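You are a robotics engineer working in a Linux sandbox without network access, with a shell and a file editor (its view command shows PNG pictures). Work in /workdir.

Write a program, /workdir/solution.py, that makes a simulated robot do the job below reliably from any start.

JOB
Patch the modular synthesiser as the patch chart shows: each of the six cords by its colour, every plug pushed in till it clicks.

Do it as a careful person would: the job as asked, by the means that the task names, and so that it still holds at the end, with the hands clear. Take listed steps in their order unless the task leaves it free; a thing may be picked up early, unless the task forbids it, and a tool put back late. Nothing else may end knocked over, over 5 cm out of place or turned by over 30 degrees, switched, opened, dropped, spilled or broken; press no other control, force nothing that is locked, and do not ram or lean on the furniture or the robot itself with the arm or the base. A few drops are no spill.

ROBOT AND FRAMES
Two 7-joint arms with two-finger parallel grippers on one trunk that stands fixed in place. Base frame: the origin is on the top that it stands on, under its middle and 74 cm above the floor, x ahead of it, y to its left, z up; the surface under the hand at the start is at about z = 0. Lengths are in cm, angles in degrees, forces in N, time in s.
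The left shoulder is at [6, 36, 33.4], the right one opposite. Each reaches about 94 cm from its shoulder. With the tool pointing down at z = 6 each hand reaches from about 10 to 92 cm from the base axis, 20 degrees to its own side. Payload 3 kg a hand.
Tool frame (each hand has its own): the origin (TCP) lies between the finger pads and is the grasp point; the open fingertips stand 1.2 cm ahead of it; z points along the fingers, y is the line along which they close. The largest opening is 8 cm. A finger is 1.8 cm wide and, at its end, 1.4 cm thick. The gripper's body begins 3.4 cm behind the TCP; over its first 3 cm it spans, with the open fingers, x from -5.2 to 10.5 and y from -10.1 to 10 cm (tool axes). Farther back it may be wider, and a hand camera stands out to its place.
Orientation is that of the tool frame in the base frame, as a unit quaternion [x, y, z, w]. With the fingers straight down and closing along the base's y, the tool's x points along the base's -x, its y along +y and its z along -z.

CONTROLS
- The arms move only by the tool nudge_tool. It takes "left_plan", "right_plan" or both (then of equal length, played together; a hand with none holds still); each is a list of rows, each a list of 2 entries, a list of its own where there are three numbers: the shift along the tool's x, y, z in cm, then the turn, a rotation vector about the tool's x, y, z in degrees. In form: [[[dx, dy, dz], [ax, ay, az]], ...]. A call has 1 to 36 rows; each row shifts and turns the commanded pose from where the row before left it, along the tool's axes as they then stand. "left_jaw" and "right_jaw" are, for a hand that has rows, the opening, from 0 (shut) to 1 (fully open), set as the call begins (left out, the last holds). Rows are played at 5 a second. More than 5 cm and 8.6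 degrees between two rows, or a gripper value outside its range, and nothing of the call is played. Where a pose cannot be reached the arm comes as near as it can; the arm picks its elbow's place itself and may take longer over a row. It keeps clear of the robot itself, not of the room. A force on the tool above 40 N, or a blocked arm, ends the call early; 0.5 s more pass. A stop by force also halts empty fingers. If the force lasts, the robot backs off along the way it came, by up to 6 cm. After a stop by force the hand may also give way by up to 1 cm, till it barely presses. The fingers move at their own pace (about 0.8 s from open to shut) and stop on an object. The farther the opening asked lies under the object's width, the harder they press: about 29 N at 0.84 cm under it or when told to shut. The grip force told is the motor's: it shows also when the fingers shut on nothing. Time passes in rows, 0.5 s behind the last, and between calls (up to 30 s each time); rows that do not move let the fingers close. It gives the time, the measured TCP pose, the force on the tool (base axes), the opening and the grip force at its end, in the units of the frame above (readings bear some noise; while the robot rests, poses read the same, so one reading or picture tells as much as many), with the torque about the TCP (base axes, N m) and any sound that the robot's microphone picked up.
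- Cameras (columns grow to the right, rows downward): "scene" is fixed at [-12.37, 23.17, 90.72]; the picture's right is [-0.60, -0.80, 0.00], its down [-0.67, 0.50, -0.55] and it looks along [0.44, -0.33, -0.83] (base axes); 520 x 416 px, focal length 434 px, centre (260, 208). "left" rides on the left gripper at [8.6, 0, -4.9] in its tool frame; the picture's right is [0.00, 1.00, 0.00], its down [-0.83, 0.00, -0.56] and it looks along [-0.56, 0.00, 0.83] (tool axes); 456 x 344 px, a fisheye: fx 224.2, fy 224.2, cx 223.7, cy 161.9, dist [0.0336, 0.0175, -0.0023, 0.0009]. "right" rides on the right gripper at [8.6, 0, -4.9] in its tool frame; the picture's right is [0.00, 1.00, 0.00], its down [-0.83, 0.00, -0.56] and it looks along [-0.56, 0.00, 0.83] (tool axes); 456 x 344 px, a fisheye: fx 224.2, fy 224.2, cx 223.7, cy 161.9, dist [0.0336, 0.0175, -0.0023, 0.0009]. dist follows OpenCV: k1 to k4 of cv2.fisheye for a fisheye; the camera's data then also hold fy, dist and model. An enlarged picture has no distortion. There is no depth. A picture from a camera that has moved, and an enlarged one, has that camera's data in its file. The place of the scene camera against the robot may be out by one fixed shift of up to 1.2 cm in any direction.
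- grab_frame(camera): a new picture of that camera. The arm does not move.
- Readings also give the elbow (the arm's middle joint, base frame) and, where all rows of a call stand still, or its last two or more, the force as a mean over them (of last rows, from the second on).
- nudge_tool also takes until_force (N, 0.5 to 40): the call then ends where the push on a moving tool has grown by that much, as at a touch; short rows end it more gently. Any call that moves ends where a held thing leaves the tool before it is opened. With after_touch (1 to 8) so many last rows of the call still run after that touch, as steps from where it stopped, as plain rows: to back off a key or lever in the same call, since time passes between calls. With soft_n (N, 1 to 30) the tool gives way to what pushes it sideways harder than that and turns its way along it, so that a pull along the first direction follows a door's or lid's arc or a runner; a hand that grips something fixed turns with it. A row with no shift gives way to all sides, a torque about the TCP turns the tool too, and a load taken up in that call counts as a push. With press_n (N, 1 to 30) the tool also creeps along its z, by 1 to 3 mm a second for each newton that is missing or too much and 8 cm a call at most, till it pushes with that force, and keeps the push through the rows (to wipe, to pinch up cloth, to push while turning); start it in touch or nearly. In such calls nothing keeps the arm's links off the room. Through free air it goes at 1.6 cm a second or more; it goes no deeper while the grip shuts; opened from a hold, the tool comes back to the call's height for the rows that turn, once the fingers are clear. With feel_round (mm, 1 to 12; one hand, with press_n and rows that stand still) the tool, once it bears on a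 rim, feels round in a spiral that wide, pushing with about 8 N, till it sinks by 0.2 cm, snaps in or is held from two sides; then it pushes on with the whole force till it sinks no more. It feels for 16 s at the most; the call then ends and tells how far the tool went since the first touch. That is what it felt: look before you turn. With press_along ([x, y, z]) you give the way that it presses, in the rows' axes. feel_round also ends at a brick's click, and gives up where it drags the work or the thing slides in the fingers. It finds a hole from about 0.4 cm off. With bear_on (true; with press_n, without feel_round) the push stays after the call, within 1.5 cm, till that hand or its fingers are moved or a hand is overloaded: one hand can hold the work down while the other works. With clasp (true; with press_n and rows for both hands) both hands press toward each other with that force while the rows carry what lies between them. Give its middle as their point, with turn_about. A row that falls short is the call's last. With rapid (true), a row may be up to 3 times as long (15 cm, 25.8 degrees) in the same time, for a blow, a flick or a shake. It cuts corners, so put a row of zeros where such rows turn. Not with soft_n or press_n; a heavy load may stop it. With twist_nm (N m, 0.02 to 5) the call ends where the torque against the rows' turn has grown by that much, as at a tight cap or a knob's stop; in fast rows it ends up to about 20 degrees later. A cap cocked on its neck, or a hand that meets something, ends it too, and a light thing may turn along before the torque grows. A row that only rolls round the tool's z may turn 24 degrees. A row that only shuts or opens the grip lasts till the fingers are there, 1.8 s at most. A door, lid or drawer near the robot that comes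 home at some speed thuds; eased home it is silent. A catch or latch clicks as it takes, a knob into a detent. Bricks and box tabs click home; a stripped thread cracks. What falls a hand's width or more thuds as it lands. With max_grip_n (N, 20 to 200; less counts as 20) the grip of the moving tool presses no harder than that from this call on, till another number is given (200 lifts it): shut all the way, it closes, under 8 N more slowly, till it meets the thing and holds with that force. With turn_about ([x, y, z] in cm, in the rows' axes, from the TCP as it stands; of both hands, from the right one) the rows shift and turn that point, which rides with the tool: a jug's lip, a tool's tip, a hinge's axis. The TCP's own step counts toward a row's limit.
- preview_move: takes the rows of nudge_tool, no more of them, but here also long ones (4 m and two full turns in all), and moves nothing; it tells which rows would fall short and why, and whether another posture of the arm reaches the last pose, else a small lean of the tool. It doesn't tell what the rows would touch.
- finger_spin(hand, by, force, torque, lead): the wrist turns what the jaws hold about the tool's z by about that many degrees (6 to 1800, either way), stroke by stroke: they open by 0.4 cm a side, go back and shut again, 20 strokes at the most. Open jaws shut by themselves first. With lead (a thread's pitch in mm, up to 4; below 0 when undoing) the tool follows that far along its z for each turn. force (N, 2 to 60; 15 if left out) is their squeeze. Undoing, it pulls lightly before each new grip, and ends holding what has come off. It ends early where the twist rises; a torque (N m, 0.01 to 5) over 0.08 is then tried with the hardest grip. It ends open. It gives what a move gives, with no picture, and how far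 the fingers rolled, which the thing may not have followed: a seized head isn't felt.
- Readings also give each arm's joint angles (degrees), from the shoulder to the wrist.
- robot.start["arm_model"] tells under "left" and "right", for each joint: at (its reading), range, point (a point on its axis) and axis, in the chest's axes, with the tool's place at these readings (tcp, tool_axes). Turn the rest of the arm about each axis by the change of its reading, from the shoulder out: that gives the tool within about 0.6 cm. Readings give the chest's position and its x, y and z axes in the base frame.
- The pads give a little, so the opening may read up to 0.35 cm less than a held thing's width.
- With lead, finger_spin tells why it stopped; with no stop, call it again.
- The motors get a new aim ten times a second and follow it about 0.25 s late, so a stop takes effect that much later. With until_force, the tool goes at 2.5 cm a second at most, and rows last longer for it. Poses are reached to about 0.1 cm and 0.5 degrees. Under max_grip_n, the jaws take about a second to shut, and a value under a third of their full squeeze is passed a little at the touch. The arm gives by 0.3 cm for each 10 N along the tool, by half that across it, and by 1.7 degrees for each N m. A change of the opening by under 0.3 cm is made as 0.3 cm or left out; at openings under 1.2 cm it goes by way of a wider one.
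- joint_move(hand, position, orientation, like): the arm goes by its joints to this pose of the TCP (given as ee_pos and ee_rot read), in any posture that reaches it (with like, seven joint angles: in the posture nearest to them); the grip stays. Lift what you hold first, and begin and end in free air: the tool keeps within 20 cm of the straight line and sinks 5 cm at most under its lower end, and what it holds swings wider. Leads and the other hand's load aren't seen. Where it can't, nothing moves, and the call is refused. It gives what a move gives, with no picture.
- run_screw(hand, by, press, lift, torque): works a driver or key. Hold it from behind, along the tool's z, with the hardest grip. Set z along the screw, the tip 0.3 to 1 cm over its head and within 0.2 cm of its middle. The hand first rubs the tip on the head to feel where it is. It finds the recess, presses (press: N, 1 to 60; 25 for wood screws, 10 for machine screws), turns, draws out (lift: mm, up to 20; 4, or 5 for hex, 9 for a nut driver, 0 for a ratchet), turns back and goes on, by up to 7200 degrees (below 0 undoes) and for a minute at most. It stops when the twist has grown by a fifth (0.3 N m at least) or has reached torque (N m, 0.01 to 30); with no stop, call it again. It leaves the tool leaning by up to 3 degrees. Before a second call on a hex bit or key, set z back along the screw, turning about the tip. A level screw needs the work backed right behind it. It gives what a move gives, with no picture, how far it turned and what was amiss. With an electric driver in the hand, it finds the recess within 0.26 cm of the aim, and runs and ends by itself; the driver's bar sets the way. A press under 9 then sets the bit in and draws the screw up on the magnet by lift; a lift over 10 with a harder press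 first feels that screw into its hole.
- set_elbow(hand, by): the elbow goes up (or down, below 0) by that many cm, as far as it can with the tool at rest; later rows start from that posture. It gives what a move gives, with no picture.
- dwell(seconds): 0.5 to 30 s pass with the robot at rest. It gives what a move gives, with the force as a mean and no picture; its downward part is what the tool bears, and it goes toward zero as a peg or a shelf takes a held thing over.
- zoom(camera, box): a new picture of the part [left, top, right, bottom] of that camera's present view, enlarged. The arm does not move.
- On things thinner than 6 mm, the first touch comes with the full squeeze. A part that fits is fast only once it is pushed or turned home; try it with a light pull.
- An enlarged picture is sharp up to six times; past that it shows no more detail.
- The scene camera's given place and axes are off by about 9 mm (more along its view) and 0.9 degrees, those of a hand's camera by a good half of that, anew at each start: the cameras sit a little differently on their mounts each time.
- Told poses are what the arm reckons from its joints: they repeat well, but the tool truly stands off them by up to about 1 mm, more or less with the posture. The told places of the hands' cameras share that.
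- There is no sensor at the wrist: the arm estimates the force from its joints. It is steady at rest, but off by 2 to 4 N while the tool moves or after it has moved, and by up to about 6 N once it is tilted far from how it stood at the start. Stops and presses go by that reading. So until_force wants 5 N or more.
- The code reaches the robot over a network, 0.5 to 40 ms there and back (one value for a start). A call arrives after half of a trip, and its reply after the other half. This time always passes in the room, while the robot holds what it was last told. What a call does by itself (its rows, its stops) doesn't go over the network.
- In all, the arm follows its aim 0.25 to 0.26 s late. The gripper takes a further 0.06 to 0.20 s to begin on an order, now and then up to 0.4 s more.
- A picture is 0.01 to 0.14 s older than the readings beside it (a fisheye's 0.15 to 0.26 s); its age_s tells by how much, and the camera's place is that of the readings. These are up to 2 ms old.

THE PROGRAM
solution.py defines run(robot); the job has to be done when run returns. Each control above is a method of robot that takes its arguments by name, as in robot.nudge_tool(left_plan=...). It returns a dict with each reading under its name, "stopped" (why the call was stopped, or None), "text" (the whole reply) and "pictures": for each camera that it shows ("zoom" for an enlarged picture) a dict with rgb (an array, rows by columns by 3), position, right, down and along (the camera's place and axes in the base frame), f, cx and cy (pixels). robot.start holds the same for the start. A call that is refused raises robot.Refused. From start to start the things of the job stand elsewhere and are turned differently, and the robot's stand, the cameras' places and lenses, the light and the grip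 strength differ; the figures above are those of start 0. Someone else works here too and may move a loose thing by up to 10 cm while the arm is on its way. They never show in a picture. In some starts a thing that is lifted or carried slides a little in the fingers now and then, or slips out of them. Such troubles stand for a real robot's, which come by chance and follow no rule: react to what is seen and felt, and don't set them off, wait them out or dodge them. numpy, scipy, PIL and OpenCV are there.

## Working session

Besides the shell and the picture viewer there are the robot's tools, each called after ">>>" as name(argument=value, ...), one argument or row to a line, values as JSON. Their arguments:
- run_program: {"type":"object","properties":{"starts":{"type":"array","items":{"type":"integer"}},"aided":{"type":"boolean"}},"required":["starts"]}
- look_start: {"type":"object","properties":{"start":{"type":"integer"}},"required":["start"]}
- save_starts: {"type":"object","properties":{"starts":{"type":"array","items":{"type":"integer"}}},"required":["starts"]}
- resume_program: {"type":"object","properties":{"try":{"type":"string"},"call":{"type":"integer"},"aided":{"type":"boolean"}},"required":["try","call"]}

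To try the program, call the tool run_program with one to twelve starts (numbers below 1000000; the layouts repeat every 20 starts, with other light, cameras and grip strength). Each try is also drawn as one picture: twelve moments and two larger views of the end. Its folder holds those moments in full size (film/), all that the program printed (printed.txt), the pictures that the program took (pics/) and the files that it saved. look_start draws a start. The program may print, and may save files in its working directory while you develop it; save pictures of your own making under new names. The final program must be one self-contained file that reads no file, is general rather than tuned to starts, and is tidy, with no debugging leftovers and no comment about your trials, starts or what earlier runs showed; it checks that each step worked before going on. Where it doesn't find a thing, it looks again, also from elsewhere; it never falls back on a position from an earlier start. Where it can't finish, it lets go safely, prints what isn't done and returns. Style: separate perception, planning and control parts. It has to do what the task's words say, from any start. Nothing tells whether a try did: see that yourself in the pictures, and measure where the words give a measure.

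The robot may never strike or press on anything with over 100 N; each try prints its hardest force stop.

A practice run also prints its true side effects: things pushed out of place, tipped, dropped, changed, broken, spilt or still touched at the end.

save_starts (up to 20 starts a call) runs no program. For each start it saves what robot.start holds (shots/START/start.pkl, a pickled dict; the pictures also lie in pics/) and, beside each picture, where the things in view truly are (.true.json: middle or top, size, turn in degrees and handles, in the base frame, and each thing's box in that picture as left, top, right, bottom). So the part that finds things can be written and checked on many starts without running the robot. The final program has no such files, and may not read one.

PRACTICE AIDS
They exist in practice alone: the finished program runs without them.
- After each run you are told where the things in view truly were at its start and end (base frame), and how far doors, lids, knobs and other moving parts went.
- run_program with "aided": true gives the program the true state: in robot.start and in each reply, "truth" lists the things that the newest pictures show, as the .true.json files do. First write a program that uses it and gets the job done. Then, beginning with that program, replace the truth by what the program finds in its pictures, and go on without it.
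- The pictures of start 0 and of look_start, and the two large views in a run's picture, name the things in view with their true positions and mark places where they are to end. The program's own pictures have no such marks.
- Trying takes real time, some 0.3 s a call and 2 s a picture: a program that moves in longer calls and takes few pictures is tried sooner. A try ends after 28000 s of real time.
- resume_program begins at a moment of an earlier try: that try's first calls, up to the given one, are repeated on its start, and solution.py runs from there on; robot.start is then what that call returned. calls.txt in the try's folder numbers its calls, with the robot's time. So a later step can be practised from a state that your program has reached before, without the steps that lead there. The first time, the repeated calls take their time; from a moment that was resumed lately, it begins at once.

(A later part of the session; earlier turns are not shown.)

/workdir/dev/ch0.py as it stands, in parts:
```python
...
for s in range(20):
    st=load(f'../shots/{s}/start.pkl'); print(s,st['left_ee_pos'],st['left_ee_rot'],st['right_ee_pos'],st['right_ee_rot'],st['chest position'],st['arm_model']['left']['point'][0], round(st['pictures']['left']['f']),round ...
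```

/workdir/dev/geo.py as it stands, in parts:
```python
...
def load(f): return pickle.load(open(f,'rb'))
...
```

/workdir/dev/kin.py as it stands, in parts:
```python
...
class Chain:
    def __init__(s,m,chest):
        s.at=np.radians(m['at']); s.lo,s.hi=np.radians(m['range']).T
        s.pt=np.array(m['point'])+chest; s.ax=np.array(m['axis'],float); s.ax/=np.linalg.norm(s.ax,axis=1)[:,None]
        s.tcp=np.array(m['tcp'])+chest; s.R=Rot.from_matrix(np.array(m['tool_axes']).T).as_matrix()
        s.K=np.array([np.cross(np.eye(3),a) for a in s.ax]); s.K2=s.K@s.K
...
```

View /workdir/tmp/a.png

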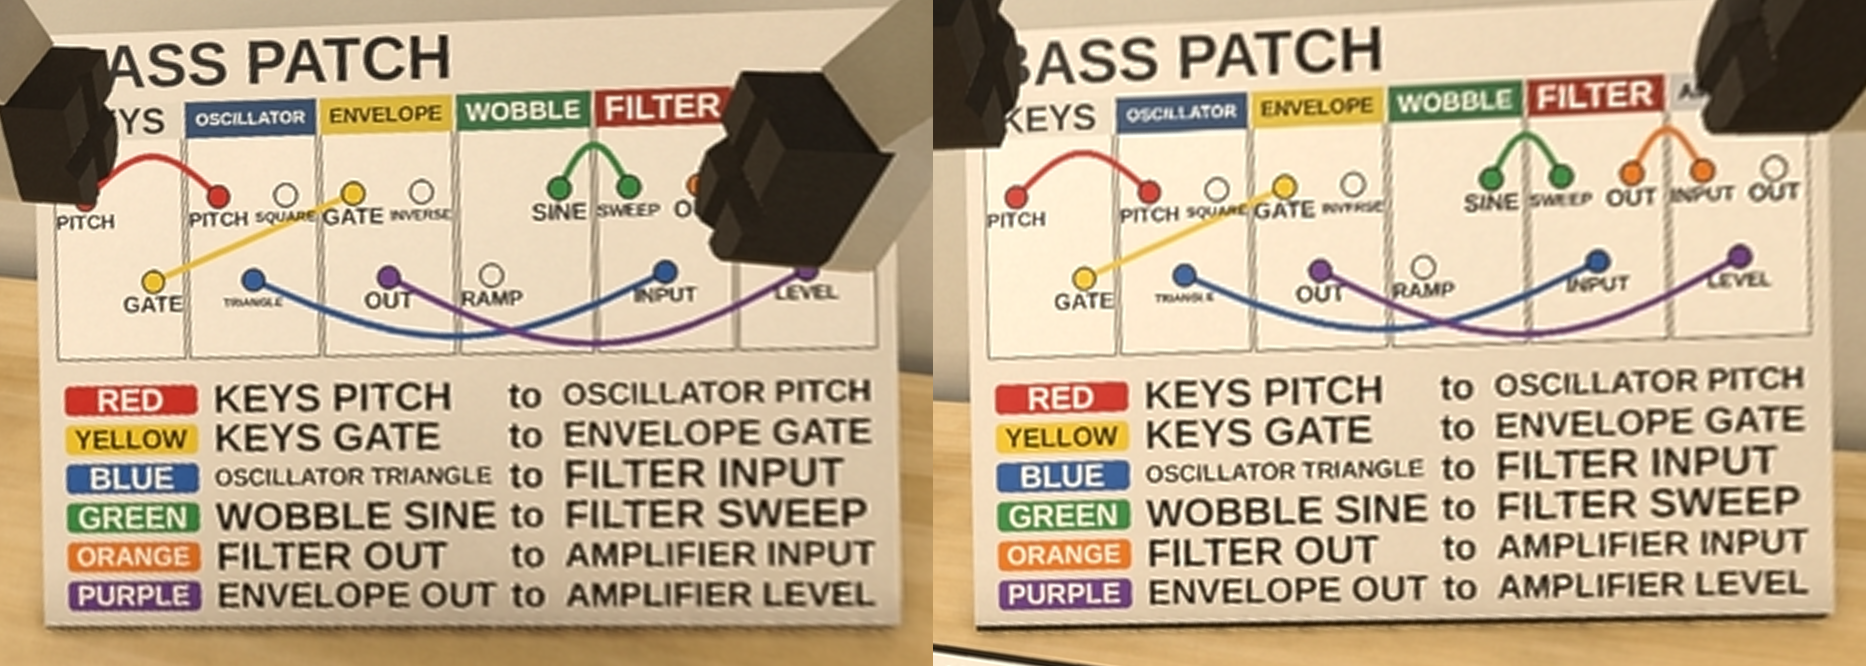

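```bash
mkdir -p /workdir/dev/src && cd /workdir/dev && cat > src/10_base.py <<'E'
"""Patch a modular synthesiser as its chart shows.

A plug lies on its side but has to go in from above, so one hand picks it up and passes it to
the other, which takes it lengthwise, measures how it sits in the fingers and pushes it home.
Lengths are in cm, angles in degrees; poses are 4x4 matrices and may come in batches.
"""
import cv2
import numpy as np
from scipy import ndimage, optimize
from scipy.sparse.csgraph import dijkstra
from scipy.spatial import cKDTree
from scipy.spatial.transform import Rotation
import pickle, time, os  #DBG
np.set_printoptions(precision=2, suppress=True, linewidth=200)  #DBG
def log(*a):  #DBG
    with open('log.txt', 'a') as f: print(*a, file=f)  #DBG

# ======================================================================================
# Geometry and the shapes of the things in the job
# ======================================================================================


def shift(x=0.0, y=0.0, z=0.0):
    """Pure translations."""
    offset = np.stack(np.broadcast_arrays(x, y, z), -1)
    result = np.tile(np.eye(4), offset.shape[:-1] + (1, 1))
    result[..., :3, 3] = offset
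    return result


def at(points):
    """Pure translations to the given points."""
    return shift(*np.moveaxis(np.asarray(points, float), -1, 0))


def spin(vectors):
    """Pure rotations from rotation vectors."""
    vectors = np.asarray(vectors, float)
    result = np.tile(np.eye(4), vectors.shape[:-1] + (1, 1))
    matrices = Rotation.from_rotvec(vectors.reshape(-1, 3), degrees=True).as_matrix()
    result[..., :3, :3] = matrices.reshape(vectors.shape + (3,))
    return result


def turn(axis, angles):
    """Pure rotations about the axis 'x', 'y' or 'z'."""
    return spin(np.asarray(angles, float)[..., None] * np.eye(3)["xyz".index(axis)])


def tweak(numbers):
    """The pose made of a shift and a rotation vector."""
    return at(numbers[:3]) @ spin(numbers[3:6])


def inverse(pose):
    return np.linalg.inv(pose)


def origin(pose):
    return pose[..., :3, 3]


def carry(pose, points):
    """Points given in a pose's frame, expressed in its parent's."""
    points = np.asarray(points, float)
    moved = points @ np.swapaxes(pose[..., :3, :3], -1, -2)
    return moved + (origin(pose)[..., None, :] if pose.ndim > 2 and points.ndim > 1 else origin(pose))


def length(vectors):
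    return np.linalg.norm(vectors, axis=-1)


def unit(vectors):
    return vectors / np.maximum(length(vectors), 1e-9)[..., None]


def rotation_vector(pose):
    return Rotation.from_matrix(pose[..., :3, :3]).as_rotvec(degrees=True)


def heading(vectors):
    return np.degrees(np.arctan2(vectors[..., 1], vectors[..., 0]))


def frame(position, z_axis, x_hint):
    """Poses with the given z axis and their x axis as near to the hint as it can be."""
    position, z_axis, x_hint = np.broadcast_arrays(position, unit(np.asarray(z_axis, float)), x_hint)
    y_axis = unit(np.cross(z_axis, x_hint))
    result = at(position)
    result[..., :3, :3] = np.stack([np.cross(y_axis, z_axis), y_axis, z_axis], -1)
    return result


def grid(*axes):
    """All combinations of the given values, as one flat array per axis."""
    return [values.ravel() for values in np.meshgrid(*axes, indexing="ij")]


class Mishap(Exception):
    """A step did not do what it should."""


HANDS = ("left", "right")
OTHER = {"left": "right", "right": "left"}
UP = np.array([0.0, 0.0, 1.0])
DOWNWARD = turn("y", 180)

# Panel frame: on the panel's middle, x towards its back, y towards its first module.
PANEL_HEIGHT = 5.0
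CASE_HALF = (8.3, 21.9)
MODULE_WIDTH = 6.8
MODULE_COLOURS = ((222, 220, 205), (55, 85, 130), (208, 188, 62), (62, 125, 80), (155, 50, 42), (185, 185, 183))
MODULE_MIDDLES = MODULE_WIDTH * (2.5 - np.arange(6))
KNOB_ROW, UPPER_ROW, LOWER_ROW = 2.8, -1.2, -5.0
JACK_PLACES = {
    "KEYS PITCH": (0, 1, UPPER_ROW), "KEYS GATE": (0, -1, LOWER_ROW),
    "OSCILLATOR PITCH": (1, 1, UPPER_ROW), "OSCILLATOR SQUARE": (1, -1, UPPER_ROW),
    "OSCILLATOR TRIANGLE": (1, 0, LOWER_ROW),
    "ENVELOPE GATE": (2, 1, UPPER_ROW), "ENVELOPE INVERSE": (2, -1, UPPER_ROW), "ENVELOPE OUT": (2, 0, LOWER_ROW),
    "WOBBLE SINE": (3, -1, UPPER_ROW), "WOBBLE RAMP": (3, 1, LOWER_ROW),
    "FILTER SWEEP": (4, 1, UPPER_ROW), "FILTER OUT": (4, -1, UPPER_ROW), "FILTER INPUT": (4, 0, LOWER_ROW),
    "AMPLIFIER INPUT": (5, 1, UPPER_ROW), "AMPLIFIER OUT": (5, -1, UPPER_ROW), "AMPLIFIER LEVEL": (5, 0, LOWER_ROW),
}
JACKS = {name: np.array([row, MODULE_MIDDLES[module] + side * MODULE_WIDTH / 4, 0.0])
         for name, (module, side, row) in JACK_PLACES.items()}
JACK_POINTS = np.array(list(JACKS.values()))
HOLE_RADIUS = 0.25

# Chart frame: in the middle of its lower edge, x up the sheet, y to its left, z out of it.
CHART_HALF_WIDTH, CHART_HEIGHT, CHART_SLOPE = 21.3, 30.0, 60.0
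CHART_HEADER, CHART_ROWS = 25.4, {UPPER_ROW: 21.5, LOWER_ROW: 17.3}
LEGEND_SIDE, LEGEND_TOP, LEGEND_STEP = 17.0, 11.35, 1.95
CORD_COLOURS = {"red": (205, 45, 35), "yellow": (238, 190, 45), "blue": (45, 90, 165),
                "green": (55, 145, 70), "orange": (235, 115, 35), "purple": (115, 55, 150)}

# Plug frame: in the middle of the barrel's front face, z towards the pin's tip.
PIN_LENGTH, PIN_RADIUS = 1.2, 0.175
BARREL_LENGTH, BARREL_RADIUS = 2.8, 0.6
SLEEVE_LENGTH, SLEEVE_RADIUS = 1.2, 0.35
CORD_LENGTH, CORD_RADIUS = 33.0, 0.2
E
cat > src/30_plan.py <<'E'


# ======================================================================================
# Planning
# ======================================================================================


def hand_spheres(opening):
    """Spheres (x, y, z, radius) that cover the gripper, in the tool frame; the camera comes last."""
    fingers = [(0, side * (opening / 2 + out), z, radius) for side in (-1, 1)
               for out, z, radius in ((0.65, 0.25, 0.95), (1.0, -1.2, 1.1), (1.5, -2.6, 1.3))]
    palm = [(0, y, -5.5, 2.4) for y in np.linspace(-8.4, 8.4, 7)] + [(0, y, -8.0, 3.4) for y in (-7, -3.5, 0, 3.5, 7)]
    flange = [(0, 0, z, 5.2) for z in (-13, -18, -23)]
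    return np.array(fingers + palm + flange + [(-3.5, 0, -7.3, 2.6), (5.0, 0, -8.0, 1.8), (8.6, 0, -5.2, 2.5)])


HAND_SPHERES = len(hand_spheres(0))


class Arm:
    """Kinematics and bulk of one arm."""

    def __init__(self, model, chest, rng):
        self.rest = np.array(model["at"])
        self.low, self.high = np.array(model["range"]).T
        self.points = np.array(model["point"]) + chest
        self.axes = unit(np.array(model["axis"], float))
        self.cross = np.array([np.cross(np.eye(3), axis) for axis in self.axes])
        self.tool = frame(np.array(model["tcp"]) + chest, model["tool_axes"][2], model["tool_axes"][0])
        self.shoulder, upper, elbow, wrist = self.points[1:5]
        crook = wrist + self.axes[4] * ((elbow - wrist) @ self.axes[4])
        self.bulk = [(2, self.shoulder + t * (upper - self.shoulder), 8.5) for t in (0.1, 0.45, 0.8)]
        self.bulk += [(3, elbow, 9.0), (3, crook, 7.5)]
        self.bulk += [(4, crook + t * (wrist - crook), r) for t, r in ((0.25, 7), (0.5, 7.5), (0.75, 9), (1, 9))]
        self.stock = rng.uniform([-130, -65, -90, 30, -125, -10, -195], [130, 65, 90, 165, 125, 160, 105], (40000, 7))
        self.stock[:, [2, 4]] *= rng.uniform(0.2, 1, (len(self.stock), 1))
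        self.index = cKDTree(self.features(self.forward(self.stock)[0]))

    @staticmethod
    def features(poses):
        return np.concatenate([origin(poses) / 18, poses[:, :3, 2], 0.6 * poses[:, :3, 0]], 1)

    def forward(self, joints):
        """Tool poses, and the motion of each link since the model's posture."""
        angles = np.radians(joints - self.rest)[..., None, None]
        steps = np.tile(np.eye(4), (len(joints), 7, 1, 1))
        steps[..., :3, :3] += np.sin(angles) * self.cross + (1 - np.cos(angles)) * (self.cross @ self.cross)
        steps[..., :3, 3] = self.points - (steps[..., :3, :3] @ self.points[..., None])[..., 0]
        for k in range(1, 7):
            steps[:, k] = steps[:, k - 1] @ steps[:, k]
        return steps[:, 6] @ self.tool, steps

    def seeds(self, poses, count):
        """Stock postures whose tool stands near each pose."""
        return self.stock[self.index.query(self.features(poses), count)[1]]

    def solve(self, poses, joints, rounds):
        """Damped inverse kinematics that shuns the joint limits; also tells which poses are reached."""
        for left in range(rounds, -1, -1):
            tool, links = self.forward(joints)
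            twist = np.radians(rotation_vector(poses @ np.swapaxes(tool, 1, 2) * np.pad(np.ones((3, 3)), (0, 1))))
            error = np.concatenate([(origin(poses) - origin(tool)) / 30, twist], 1)
            if not left:
                return joints, length(error) < 0.004
            axes = (links[..., :3, :3] @ self.axes[..., None])[..., 0]
            points = (links[..., :3, :3] @ self.points[..., None])[..., 0] + origin(links)
            across = np.concatenate([np.cross(axes, origin(tool)[:, None] - points) / 30, axes], 2)
            jacobian = np.swapaxes(across, 1, 2)
            wish = np.maximum(self.low + 25 - joints, 0) - np.maximum(joints - self.high + 25, 0)
            wish[:, 2] -= 0.08 * joints[:, 2]
            wish = np.radians(wish)[..., None] * (left > 3)
            step = wish + across @ np.linalg.solve(jacobian @ across + 1e-3 * np.eye(6), error[..., None] - jacobian @ wish)
            step = np.degrees(step[..., 0])
            step /= np.maximum(1, np.abs(step).max(1, keepdims=True) / 25)
            joints = np.clip(joints + step, self.low, self.high)

    def margin(self, joints):
        return (np.minimum(joints - self.low, self.high - joints) * [1, 1, 1, 1.5, 1, 1, 1]).min(-1)

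    def spheres(self, joints, opening):
        """Centres and radii of spheres round the gripper, then round the links from the shoulder out."""
        tool, links = self.forward(joints)
        hand = hand_spheres(opening)
        bulk = np.stack([carry(links[:, link], centre) for link, centre, _ in self.bulk], 1)
        return np.concatenate([carry(tool, hand[:, :3]), bulk], 1), np.r_[hand[:, 3], [r for *_, r in self.bulk]]


class World:
    """What the arms must not touch, as named boxes with rounded edges."""

    def __init__(self, arms):
        self.boxes = {}
        self.put("table", shift(30, 0, -50), (200, 200, 50))
        self.put("post", shift(z=60), (0, 0, 60), 4.5)
        self.put("post clamp", shift(z=6), (2, 0, 3), 5.5)
        for hand, arm in arms.items():
            x, y, z = arm.shoulder
            self.put(f"{hand} foot", shift(x - 4, y), (4, 0, 6), 9)
            self.put(f"{hand} column", shift(x, y, z / 2), (0, 0, z / 2), 7.5)
            self.put(f"{hand} wall", shift(y=np.sign(y) * 130), (200, 48, 200))

    def put(self, name, pose, half, rounding=0.0):
        self.boxes[name] = (inverse(pose), np.array(half, float), rounding)

    def drop(self, prefix):
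        self.boxes = {name: box for name, box in self.boxes.items() if not name.startswith(prefix)}

    def distance(self, points, without=()):
        """Signed distance from each point to the nearest box whose name starts with none of `without`."""
        flat = np.ascontiguousarray(points.reshape(-1, 3).T)
        nearest = np.full(flat.shape[1], np.inf)
        for name, (back, half, rounding) in self.boxes.items():
            if not name.startswith(tuple(without)):
                over = np.abs(back[:3, :3] @ flat + back[:3, 3:]) - half[:, None]
                outside = np.sqrt((np.maximum(over, 0) ** 2).sum(0))
                nearest = np.minimum(nearest, outside + np.minimum(over.max(0), 0) - rounding)
        return nearest.reshape(points.shape[:-1])


def sphere_gaps(first, second):
    """Gaps between all pairs of two batches of spheres."""
    (a, a_radii), (b, b_radii) = first, second
    squares = (a ** 2).sum(-1)[:, :, None] + (b ** 2).sum(-1)[:, None] - 2 * a @ np.swapaxes(b, 1, 2)
    return np.sqrt(np.maximum(squares, 0)) - a_radii[:, None] - b_radii


class Motion:
    """Finds postures and collision-free ways for one arm at a time."""

    def __init__(self, start):
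        self.rng = np.random.default_rng(0)
        chest = np.array(start["chest position"])
        self.arms = {hand: Arm(start["arm_model"][hand], chest, self.rng) for hand in HANDS}
        self.world = World(self.arms)
        self.parked = {}
        for hand, arm in self.arms.items():
            side = np.sign(arm.shoulder[1])
            pose = at(arm.shoulder + [24, 20 * side, 14]) @ turn("z", 40 * side) @ DOWNWARD
            self.parked[hand] = arm.solve(pose[None], np.array([[-40.0, -35, 0, 130, 0, 85, 0]]), 30)[0][0]

    def clearance(self, hand, joints, opening, other=None, without=()):
        """The least gap between an arm and the world, its own upper arm and the other arm."""
        centres, radii = self.arms[hand].spheres(joints, opening)
        upper = np.zeros(len(radii), bool)
        upper[HAND_SPHERES:HAND_SPHERES + 3] = True
        gaps = [self.world.distance(centres[:, ~upper], without) - radii[~upper],
                self.world.distance(centres[:, upper], (hand,)) - radii[upper],
                sphere_gaps((centres[:, :HAND_SPHERES], radii[:HAND_SPHERES]), (centres[:, upper], radii[upper]))]
        if other is not None:
            gaps.append(sphere_gaps((centres, radii), self.arms[OTHER[hand]].spheres(np.atleast_2d(other), 8)))
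        return np.min([gap.reshape(len(joints), -1).min(1) for gap in gaps], 0)

    def stage(self, hand, poses, opening, now=None, other=None, without=(), tries=3):
        """Postures for chains of poses, poses[step][choice], that follow one another on straight lines.

        Returns joints[step][choice] and a cost for each choice, infinite where it can't be done.
        """
        arm, poses = self.arms[hand], np.stack(np.broadcast_arrays(*poses))
        steps, count = poses.shape[:2]
        best, costs = np.zeros((steps, count, 7)), np.full(count, np.inf)
        spheres = hand_spheres(opening)
        free = np.flatnonzero((self.world.distance(carry(poses, spheres[:, :3]), without) > spheres[:, 3]).all((0, 2)))
        if not len(free):
            return best, costs
        joints = arm.seeds(poses[0, free], tries + 1)
        if now is not None:
            joints[:, -1] = now
        choice, joints = np.repeat(free, tries + 1), joints.reshape(-1, 7)
        chain, cost = np.zeros((0, len(choice), 7)), np.zeros(len(choice))
        for step in range(steps):
            before = joints
            joints, reached = arm.solve(poses[step, choice], before, 12 if step else 24)
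            margin, gap = arm.margin(joints), self.clearance(hand, joints, opening, other, without)
            cost += (np.maximum(22 - margin, 0) / 8) ** 2 / steps + (np.abs(joints[:, 2]) / 70) ** 2 / steps
            cost += np.maximum(1.5 - gap, 0) / steps
            if step:
                reached &= np.abs(joints - before)[:, :6].max(1) < 60
            elif now is not None:
                cost += length(joints - now) / 150
            good = reached & (margin > 7) & (gap > 0)
            chain = np.concatenate([chain, joints[None]])[:, good]
            choice, joints, cost = choice[good], joints[good], cost[good]
            if not len(choice):
                return best, costs
        for k in np.argsort(-cost):
            best[:, choice[k]], costs[choice[k]] = chain[:, k], cost[k]
        return best, costs

    def route(self, hand, start, goal, opening, other, rule=None, without=()):
        """Postures to pass through by joint moves; `rule` tells for tool poses whether the load allows them."""
        arm = self.arms[hand]
        ends = np.array([start, goal])
        tools = arm.forward(ends)[0]
        wanted = min(2.0, self.clearance(hand, ends, opening, other, without).min() - 0.3)

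        def allowed(joints):
            good = self.clearance(hand, joints, opening, other, without) > wanted
            return good if rule is None else good & rule(arm.forward(joints)[0])

        def passable(a, b):
            share = np.linspace(0, 1, int(np.abs(b - a).max() / 2.5) + 4)[:, None]
            joints = a + share * (b - a)
            path = origin(arm.forward(joints)[0])
            straight = length(path - path[0] - share * (path[-1] - path[0])).max() < 17
            return straight and path[:, 2].min() > min(path[0, 2], path[-1, 2]) - 3.5 and allowed(joints[1:-1]).all()

        if passable(start, goal):
            return [goal]
        share = self.rng.uniform(0, 1, (500, 1))
        share[:160] = share[:160].round()
        between = start + share * (goal - start)
        places = arm.forward(between)[0]
        places[:, :3, 3] = origin(tools[0]) + share * (origin(tools[1]) - origin(tools[0]))
        places[:, :3, 3] += (self.rng.normal(0, 10, (500, 3)) + [0, 0, 8]) * self.rng.uniform(0.2, 1.6, (500, 1))
        vias, reached = arm.solve(places, between, 12)
        vias = np.concatenate([vias[reached], between + self.rng.normal(0, 20, between.shape)])
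        vias = vias[arm.margin(vias) > 7]
        nodes = np.concatenate([ends, vias[allowed(vias)][:260]]) if len(vias) else ends
        weights = length(nodes[:, None] - nodes) + 40
        checked = set()
        for _ in range(900):
            distances, previous = dijkstra(weights, indices=0, return_predecessors=True)
            if np.isinf(distances[1]):
                break
            path = [1]
            while path[0]:
                path.insert(0, previous[path[0]])
            for a, b in zip(path, path[1:]):
                if (a, b) not in checked and not passable(nodes[a], nodes[b]):
                    weights[a, b] = weights[b, a] = np.inf
                    break
                checked.add((a, b))
            else:
                return list(nodes[path[1:]])
        raise Mishap(f"no free way for the {hand} arm")

    def in_sight(self, eyes, points, joints):
        """Whether nothing known stands between eyes and points; `joints` holds the arms that may."""
        eyes, points = np.broadcast_arrays(eyes, points)
        span = length(points - eyes)[..., None, None]
        samples = points[..., None, :] + (eyes - points)[..., None, :] * (np.geomspace(2.5 / 60, 0.9, 14)[:, None])
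        clear = (self.world.distance(samples, ("table", "loose", "left wall", "right wall")) > 0).all(-1)
        way = (points - eyes)[..., None, :] / span
        for hand, posture in joints.items():
            centres, radii = self.arms[hand].spheres(posture[None], 8)
            offset = centres[0] - eyes[..., None, :]
            along = (offset * way).sum(-1)
            hit = (along > 0) & (along < span[..., 0]) & (length(offset) > radii)
            clear &= ~(hit & ((offset ** 2).sum(-1) - along ** 2 < radii ** 2)).any(-1)
        return clear

    def viewpoint(self, hand, mount, target, distance, direction, spread, now, other):
        """A posture from which the hand's camera sees a target from about that distance and direction."""
        count = 90
        offsets = unit(unit(np.asarray(direction, float)) + self.rng.normal(0, np.radians(spread) / 1.5, (count, 3)))
        eyes = target + offsets * distance
        cameras = frame(eyes, -offsets, self.rng.normal(size=(count, 3)))
        joints, cost = self.stage(hand, [cameras @ turn("x", 8) @ inverse(mount)], 8, now, other, tries=2)
        cost += 2 * (np.degrees(length(offsets - unit(np.asarray(direction, float)))) / spread) ** 2
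        cost[~self.in_sight(eyes, target, {OTHER[hand]: other})] = np.inf
        cost[self.clearance(hand, joints[0], 8, other) < 2.5] = np.inf
        return joints[0, cost.argmin()], cost.min()
E
cat > src/40_ctrl.py <<'E'


# ======================================================================================
# Control
# ======================================================================================

STILL = [[0, 0, 0], [0, 0, 0]]


class Rig:
    """The robot's arms, grippers and cameras, with its newest readings."""

    def __init__(self, robot):
        self.robot, self.state = robot, robot.start
        self.lenses, self.mounts = {}, {}
        for hand in HANDS:
            self.lenses[hand] = robot.start["pictures"].get(hand) or robot.grab_frame(camera=hand)["pictures"][hand]
            self.mounts[hand] = inverse(self.pose(hand)) @ told_pose(self.lenses[hand])
        self.corrections = {hand: np.eye(4) for hand in HANDS}
        self.settled = False
        self.shots = 0  #DBG

    def pose(self, hand):
        pose = at(self.state[f"{hand}_ee_pos"])
        pose[:3, :3] = Rotation.from_quat(self.state[f"{hand}_ee_rot"]).as_matrix()
        return pose

    def joints(self, hand):
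        return np.array(self.state[f"{hand}_joint angles"])

    def width(self, hand):
        return self.state[f"{hand}_width"]

    def force(self, hand):
        return np.array(self.state[f"{hand}_force"])

    def mount(self, hand):
        return self.mounts[hand] @ self.corrections[hand]

    def call(self, control, **arguments):
        try:
            self.state = getattr(self.robot, control)(**arguments)
        except self.robot.Refused as refusal:
            raise Mishap(f"{control} was refused: {refusal}") from None
        self.settled = control == "dwell"
        extra = [l for l in self.state['text'].split('\n') if not l.startswith(('left_', 'right_', 'chest', 'time_s', 'left joints', 'right joints', 'left ', 'right '))]  #DBG
        for h in HANDS:  #DBG
            if h + '_plan' in arguments or arguments.get('hand') == h: log(f"   t={self.state['time_s']} {control} {h} p {origin(self.pose(h))} F {self.force(h)} w {self.width(h)} q {self.joints(h).round().astype(int)}", self.state['stopped'] or '', extra or '')  #DBG
        return self.state

    def play(self, hand, rows, opening=None, **options):
        """Plays rows; returns why they stopped early, if they did."""
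        if opening is not None:
            options[f"{hand}_jaw"] = float(np.clip(opening / 8, 0, 1))
        for first in range(0, len(rows), 36):
            if self.call("nudge_tool", **{f"{hand}_plan": rows[first:first + 36]}, **options)["stopped"]:
                break
        return self.state["stopped"]

    def rows(self, hand, targets, step=3.0):
        """Rows that lead from where the tool stands through the targets on straight lines."""
        rows, here = [], self.pose(hand)
        for target in targets:
            change = inverse(here) @ target
            way, twist = origin(change), rotation_vector(change)
            count = int(max(1, np.ceil(length(way) / step), np.ceil(length(twist) / 7.5)))
            for k in range(count):
                rows.append([carry(spin(-twist * k / count), way / count).tolist(), (twist / count).tolist()])
            here = target
        return rows

    def move(self, hand, *targets, step=3.0, opening=None, **options):
        """A straight move through free air that has to arrive."""
        stopped = self.play(hand, self.rows(hand, targets, step), opening, **options)
        miss = inverse(self.pose(hand)) @ targets[-1]
        if stopped or length(origin(miss)) > 0.6 or length(rotation_vector(miss)) > 3:
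            raise Mishap(f"the {hand} hand fell short: {stopped}")

    def swing(self, hand, pose, joints):
        """A move by the joints to a pose, in about the given posture."""
        quaternion = Rotation.from_matrix(pose[:3, :3]).as_quat()
        self.call("joint_move", hand=hand, position=origin(pose).tolist(), orientation=quaternion.tolist(),
                  like=joints.tolist())
        if np.abs(self.joints(hand) - joints).max() > 8: log('   POSTURE wanted', joints.round().astype(int))  #DBG
        if self.state["stopped"] or length(origin(self.pose(hand)) - origin(pose)) > 1.5:
            raise Mishap(f"the {hand} arm was stopped: {self.state['stopped']}")

    def grip(self, hand, opening):
        """Sets the jaws and returns the opening they come to."""
        self.play(hand, [STILL] * 3, opening)
        return self.width(hand)

    def settle(self):
        if not self.settled:
            self.call("dwell", seconds=0.5)

    def look(self, camera, target=None, radius=None, tag=''):
        """A picture, for a hand's camera enlarged round a target if one is given."""
        self.settle()
        if target is None:
            reply = self.robot.grab_frame(camera=camera)
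            picture = reply["pictures"][camera]
        else:
            lens = View(self.lenses[camera]).placed(self.pose(camera) @ self.mount(camera))
            size = np.array(lens.rgb.shape[1::-1])
            half = np.clip(lens.focal[0] * np.arctan2(radius, length(target - lens.eye)), 30, size[1] / 2)
            middle = np.clip(lens.project(target), half, size - half)
            reply = self.robot.zoom(camera=camera, box=[int(round(v)) for v in np.r_[middle - half, middle + half]])
            picture = reply["pictures"]["zoom"]
        view = View(picture)
        if camera in HANDS:
            view = view.placed(view.pose @ self.corrections[camera])
        self.shots += 1  #DBG
        name = f'v{self.shots:03d}_{tag}_{camera}'  #DBG
        log('   shot', name)  #DBG
        pickle.dump(dict(picture=dict(picture), pose=view.pose, tools={h: self.pose(h) for h in HANDS}, joints={h: self.joints(h) for h in HANDS}, widths={h: self.width(h) for h in HANDS}, truth=reply.get('truth'), target=target, mounts=self.mounts), open(name + '.pkl', 'wb'))  #DBG
        self.truth = reply.get('truth')  #DBG
        return view
E
cat > src/20_see.py <<'E'


# ======================================================================================
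# Perception
# ======================================================================================


def told_pose(picture):
    return frame(np.asarray(picture["position"], float), picture["along"], np.asarray(picture["right"], float))


class View:
    """A picture with its camera model."""

    def __init__(self, picture, pose=None):
        self.picture, self.rgb = picture, np.asarray(picture["rgb"])
        self.pose = told_pose(picture) if pose is None else pose
        self.eye = origin(self.pose)
        self.focal = np.array([picture["f"], picture.get("fy", picture["f"])])
        self.centre = np.array([picture["cx"], picture["cy"]]) - 0.5
        self.distortion = picture["dist"] if picture.get("model") == "fisheye" else None

    def placed(self, pose):
        """The same picture with the camera taken to stand elsewhere."""
        return View(self.picture, pose)

    def project(self, points):
        local = (points - self.eye) @ self.pose[:3, :3]
        if self.distortion is None:
            return self.centre + self.focal * local[..., :2] / np.maximum(local[..., 2:], 1e-3)
        angle = np.arctan2(length(local[..., :2]), local[..., 2])[..., None]
        bent = angle * np.polyval(np.r_[self.distortion[::-1], 1], angle ** 2)
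        return self.centre + self.focal * bent * unit(local[..., :2])

    def sample(self, image, points):
        """An image's values where points show in it; NaN outside."""
        return sample_pixels(image, self.project(points))


def sample_pixels(image, pixels):
    flat = np.clip(pixels.reshape(-1, 2), -10, 5000).astype(np.float32)
    padded = np.pad(flat, ((0, -len(flat) % 1024), (0, 0))).reshape(-1, 1024, 2)
    values = cv2.remap(np.asarray(image, np.float32), padded, None, cv2.INTER_LINEAR, borderValue=(np.nan,) * 4)
    return values.reshape((-1,) + image.shape[2:])[:len(flat)].reshape(pixels.shape[:-1] + image.shape[2:])


def plane(pose, xs, ys):
    """A raster of points in the xy plane of a pose."""
    x, y = np.meshgrid(xs, ys, indexing="ij")
    return carry(pose, np.stack([x, y, np.zeros_like(x)], -1))


def chroma(rgb):
    """Two colour coordinates that don't change with brightness; a colour cast only shifts them."""
    red, green, blue = np.moveaxis(np.log(np.asarray(rgb, np.float32) + 12), -1, 0)
    return np.stack([(red - green) / 2 ** 0.5, (red + green - 2 * blue) / 6 ** 0.5], -1)


def likeness(views, points, colours):
    """For each row of points, the best correlation of a view's colours there with the given ones."""
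    wanted = chroma(colours) - chroma(colours).mean(0)
    scores = []
    for view, image in views:
        seen = view.sample(image, points)
        known = np.isfinite(seen)
        seen = np.nan_to_num(seen)
        seen = (seen - seen.sum(-2, keepdims=True) / np.maximum(known.sum(-2, keepdims=True), 1)) * known
        spread = np.sqrt(((seen ** 2).sum((-1, -2)) + 0.01 * len(wanted)) * (wanted ** 2).sum())
        scores.append((seen * wanted).sum((-1, -2)) / spread)
    return np.max(scores, 0)


def find_pattern(views, points, colours, stand, xs, ys):
    """Where a flat colour pattern stands on the table, and how well it fits; `stand` lifts and tilts it."""
    images = [(view, chroma(cv2.GaussianBlur(view.rgb, (0, 0), 0.8))) for view in views]
    places = np.stack(grid(xs, ys, np.arange(-32, 33, 4.0)), 1)
    for size in (1.0, 0.4, 0.15, 0):
        poses = shift(places[:, 0], places[:, 1]) @ turn("z", places[:, 2]) @ stand
        scores = np.concatenate([likeness(images, carry(part, points), colours)
                                 for part in np.array_split(poses, len(poses) // 4000 + 1)])
        places = places[scores.argmax()] + size * np.stack(grid(*[np.linspace(-1.5, 1.5, 7)] * 3), 1) * [1, 1, 2]
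    return poses[scores.argmax()], scores.max()


def find_panel(views):
    """The panel's rough pose from the colours of its modules."""
    module, side, x = grid(np.arange(6), (-2.6, 2.6), (-6.0, 0.5, 4.0, 6.8))
    points = np.stack([x, MODULE_MIDDLES[module] + side, 0 * x], 1)
    colours = np.array(MODULE_COLOURS)[module]
    rim_x, rim_module = grid((-11.5, 11.5), np.arange(1, 5))
    rim = np.stack([rim_x, MODULE_MIDDLES[rim_module], np.full(len(rim_x), -PANEL_HEIGHT)], 1)
    pose, score = find_pattern(views, np.r_[points, rim], np.r_[colours, [(200, 170, 120)] * len(rim)],
                               shift(z=PANEL_HEIGHT), np.arange(15, 55, 1.5), np.arange(-45, 45, 1.5))
    log('panel', origin(pose), heading(pose[:3, 0]), score)  #DBG
    return pose if score > 0.75 else None


def chart_patches():
    """Points on the chart's module headers, its legend and the bare paper, with their colours."""
    points, colours = [], []
    for middle, colour in zip(MODULE_MIDDLES[1:5], MODULE_COLOURS[1:5]):
        points += [(CHART_HEADER + up, middle + side, 0) for side in (-2.9, 0, 2.9) for up in (-0.6, 0.6)]
        colours += [colour] * 6
    for row, colour in enumerate(CORD_COLOURS.values()):
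        points += [(LEGEND_TOP - row * LEGEND_STEP + up, LEGEND_SIDE + side, 0) for side in (-2.8, 2.8) for up in (-0.4, 0.4)]
        colours += [colour] * 4
    bare = [(x, y, 0) for x in (2, 7, 12, 28) for y in (-18, -9, 0, 10)]
    return np.array(points + bare, float), np.array(colours + [(220, 220, 220)] * len(bare))


def find_chart(views):
    """The chart's rough pose."""
    pose, score = find_pattern(views, *chart_patches(), turn("y", -CHART_SLOPE),
                               np.arange(36, 72, 1.0), np.arange(-50, 50, 1.5))
    log('chart', origin(pose), heading(pose[:3, 0]), score)  #DBG
    return pose if score > 0.6 else None
E
cat > src/50_task.py <<'E'


class Job:
    def __init__(self, robot):
        self.rig = Rig(robot)
        self.motion = Motion(robot.start)

    def travel(self, hand, goal, pose=None, rule=None, without=()):
        rig, arm = self.rig, self.motion.arms[hand]
        way = self.motion.route(hand, rig.joints(hand), goal, rig.width(hand), rig.joints(OTHER[hand]), rule, without)
        for joints in way:
            last = joints is way[-1] and pose is not None
            rig.swing(hand, pose if last else arm.forward(joints[None])[0][0], joints)

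    def park(self, hand):
        if np.abs(self.rig.joints(hand) - self.motion.parked[hand]).max() > 15:
            self.travel(hand, self.motion.parked[hand])

    def view(self, hand, target, distance, direction=UP, spread=15):
        rig = self.rig
        joints, cost = self.motion.viewpoint(hand, rig.mount(hand), np.asarray(target, float), distance, direction, spread, rig.joints(hand), rig.joints(OTHER[hand]))
        log('view', hand, target, cost)
        if np.isinf(cost):
            raise Mishap("no view")
        self.travel(hand, joints)


def run(robot):
    job = Job(robot); rig, motion = job.rig, job.motion
    t0 = time.time()
    for hand in HANDS:
        p = rig.pose(hand)
        rig.move(hand, shift(z=max(0, 42 - p[2, 3])) @ p, step=4.5)
    motion.world.put("unknown", shift(40, 0, 0), (25, 70, 12))
    motion.world.put("unknown chart", shift(65, 0, 0), (22, 70, 31))
    views = []
    for hand, side in zip(HANDS, (1, -1)):
        motion.world.drop("unknown"); motion.world.put("loose unknown", shift(40, 0, 0), (25, 70, 12)); motion.world.put("loose unknown chart", shift(65, 0, 0), (22, 70, 31))
        job.view(hand, (28, 32 * side, 0), 52)
    views = [rig.look(h, tag='survey') for h in HANDS] + [rig.look('scene', tag='survey')]
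    panel = find_panel(views); chart = find_chart(views)
    log('real', time.time() - t0)
    if panel is None: return
    motion.world.drop("loose")
    motion.world.put("synth", panel @ shift(z=-2.5), CASE_HALF + (4.1,))
    if chart is not None:
        motion.world.put("chart", chart @ shift(CHART_HEIGHT / 2, 0, -3), (CHART_HEIGHT / 2, CHART_HALF_WIDTH, 3), 1.5)
    else:
        motion.world.put("loose unknown chart", shift(67, 0, 0), (22, 70, 31))
    mid = origin(panel)
    for hand, side in zip(HANDS, (1, -1)):
        for x in (16, 40):
            rig.look(hand, np.array([x, mid[1] + side * 33, 0]), 17, tag='cords')
    for hand, side in zip(HANDS, (1, -1)):
        job.park(OTHER[hand])
        if chart is not None:
            c = carry(chart, [17, 0, 0])
            job.view(hand, c, 42, chart[:3, 2] + 0.3 * UP, 15)
            rig.look(hand, c, 24, tag='chart')
        y, yaw = grid(np.arange(-8, 9, 4.0), np.arange(-60, 61, 15.0))
        base = panel @ shift(-3, y, 11) @ turn('z', yaw) @ DOWNWARD
        chain = [base @ turn('z', a) for a in (-80, -40, 0, 40, 80)]
        q, cost = motion.stage(hand, chain, 8, rig.joints(hand), rig.joints(OTHER[hand]))
        k = (cost + abs(y) / 8).argmin(); log('calib', cost[k], y[k], yaw[k])
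        job.travel(hand, q[0, k], chain[0][k])
        for i in (0, 2, 4):
            if i: rig.move(hand, chain[i][k])
            rig.look(hand, tag='cal')
            rig.look(hand, carry(panel, [-3, y[k], 0]), 12, tag='calz')
        log('real', time.time() - t0)
E
cat > build.sh <<'E'
#!/bin/bash
# build.sh [final] : concatenates dev/src into solution.py
cd /workdir
if [ "$1" = final ]; then cat dev/src/*.py | grep -v '#DBG' | sed -E "s/, tag=('[^']*'|f'[^']*'|tag)//" > solution.py; else cat dev/src/*.py "$@" > solution.py; fi
python3 -m py_compile solution.py && cp solution.py dev/sol.py
E
chmod +x build.sh && ./build.sh && cat > t1.py <<'E'
from sol import *
import sol
sol.log=print
out={}
for s in range(20):
    st=pickle.load(open(f'../shots/{s}/start.pkl','rb'))
    V=[View(p) for p in st['pictures'].values()]
    t=time.time(); print(s); out[s]=(find_panel(V),find_chart(V)); 
print(time.time()-t)
pickle.dump(out,open('layouts.pkl','wb'))
t=time.time();m=Motion(st);print(time.time()-t,m.parked,[origin(m.arms[h].forward(m.parked[h][None])[0]) for h in HANDS])
E
python3 t1.py | paste - - - | cut -c1-170
```

```text
0	panel [ 29.5  -15.62   5.  ] 0.3500000000000001 0.9605956313426051	chart [ 50.78 -15.2    0.  ] 14.950000000000003 0.8446368411110899
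1	panel [ 26.93 -16.2    5.  ] 0.15 0.9583032448462162	chart [ 48.42 -30.12   0.  ] 4.1000000000000005 0.8857314982095806
2	panel [32.28 12.57  5.  ] -0.10000000000000003 0.9627173934452492	chart [55.45 10.72  0.  ] -0.25 0.7736331785798765
3	panel [ 36.78 -18.88   5.  ] 0.3 0.948960171326916	chart [ 57.42 -25.2    0.  ] 18.300000000000004 0.7910593516555353
4	panel [ 33.08 -17.07   5.  ] 0.3 0.9456333581494878	chart [ 52.58 -29.8    0.  ] 18.900000000000006 0.8939532531046223
5	panel [ 33.58 -18.43   5.  ] 0.55 0.9362333191793254	chart [ 50.7  -17.38   0.  ] 11.700000000000001 0.7019692489436371
6	panel [33.  -5.3  5. ] 0.19999999999999996 0.9544380816517669	chart [56.62 -7.2   0.  ] -12.6 0.8660361708771624
7	panel [33.92 -6.5   5.  ] -0.15 0.9668121899243017	chart [61.42 -4.85  0.  ] 1.3 0.9072023877125245
8	panel [ 33.5 -16.3   5. ] 0.25 0.9597301317102284	chart [ 52.05 -10.93   0.  ] 13.500000000000002 0.9120179815889408
9	panel [ 32.88 -16.5    5.  ] -0.35 0.9501095390474369	chart [59.3  -8.93  0.  ] 8.299999999999997 0.7855274194500118
10	panel [ 35.12 -16.     5.  ] 2.0 0.7582734271044201	chart [ 55.42 -25.5    0.  ] 18.700000000000003 0.8456258439929958
11	panel [ 31.5 -11.5   5. ] -0.25 0.9489616279788533	chart [56.3  -6.38  0.  ] 12.349999999999998 0.8857873491214602
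12	panel [ 32.18 -19.5    5.  ] -0.85 0.9581050543047974	chart [ 55.2 -34.2   0. ] 8.25 0.8290318631129611
13	panel [ 33.72 -15.73   5.  ] -0.35 0.9638511363507034	chart [50.42 -8.43  0.  ] 9.999999999999998 0.8882348541284072
14	panel [32.02 11.7   5.  ] -2.650000000000001 0.9258987817793156	chart [50.8  16.57  0.  ] 0.19999999999999996 0.8927978781388116
15	panel [ 33.38 -13.07   5.  ] 0.7 0.9654215830324382	chart [ 52.08 -13.57   0.  ] 5.6 0.7920249780004867
16	panel [ 33.72 -16.88   5.  ] 0.8999999999999999 0.9623179066766178	chart [52.38 -6.5   0.  ] 0.9999999999999998 0.8321360783291957
17	panel [ 31.57 -16.12   5.  ] 0.10000000000000003 0.9565458596917402	chart [ 58.88 -17.95   0.  ] -7.1000000000000005 0.809764521757963
18	panel [32.3  -5.08  5.  ] -0.19999999999999996 0.9616475341033542	chart [57.42  5.78  0.  ] -14.700000000000001 0.7829645471656793
19	panel [32.42 -5.88  5.  ] -0.25 0.9663973369346474	chart [51.3 -1.   0. ] -2.1499999999999995 0.9013502807165745
1.6802682876586914	0.27768754959106445 {'left': array([-40.04, -46.05,   0.16, 138.64,   0.11,  85.36,   1.1 ]), 'right': array([-40.04, -46.04,   0.17, 138.64,   0.11,  
```

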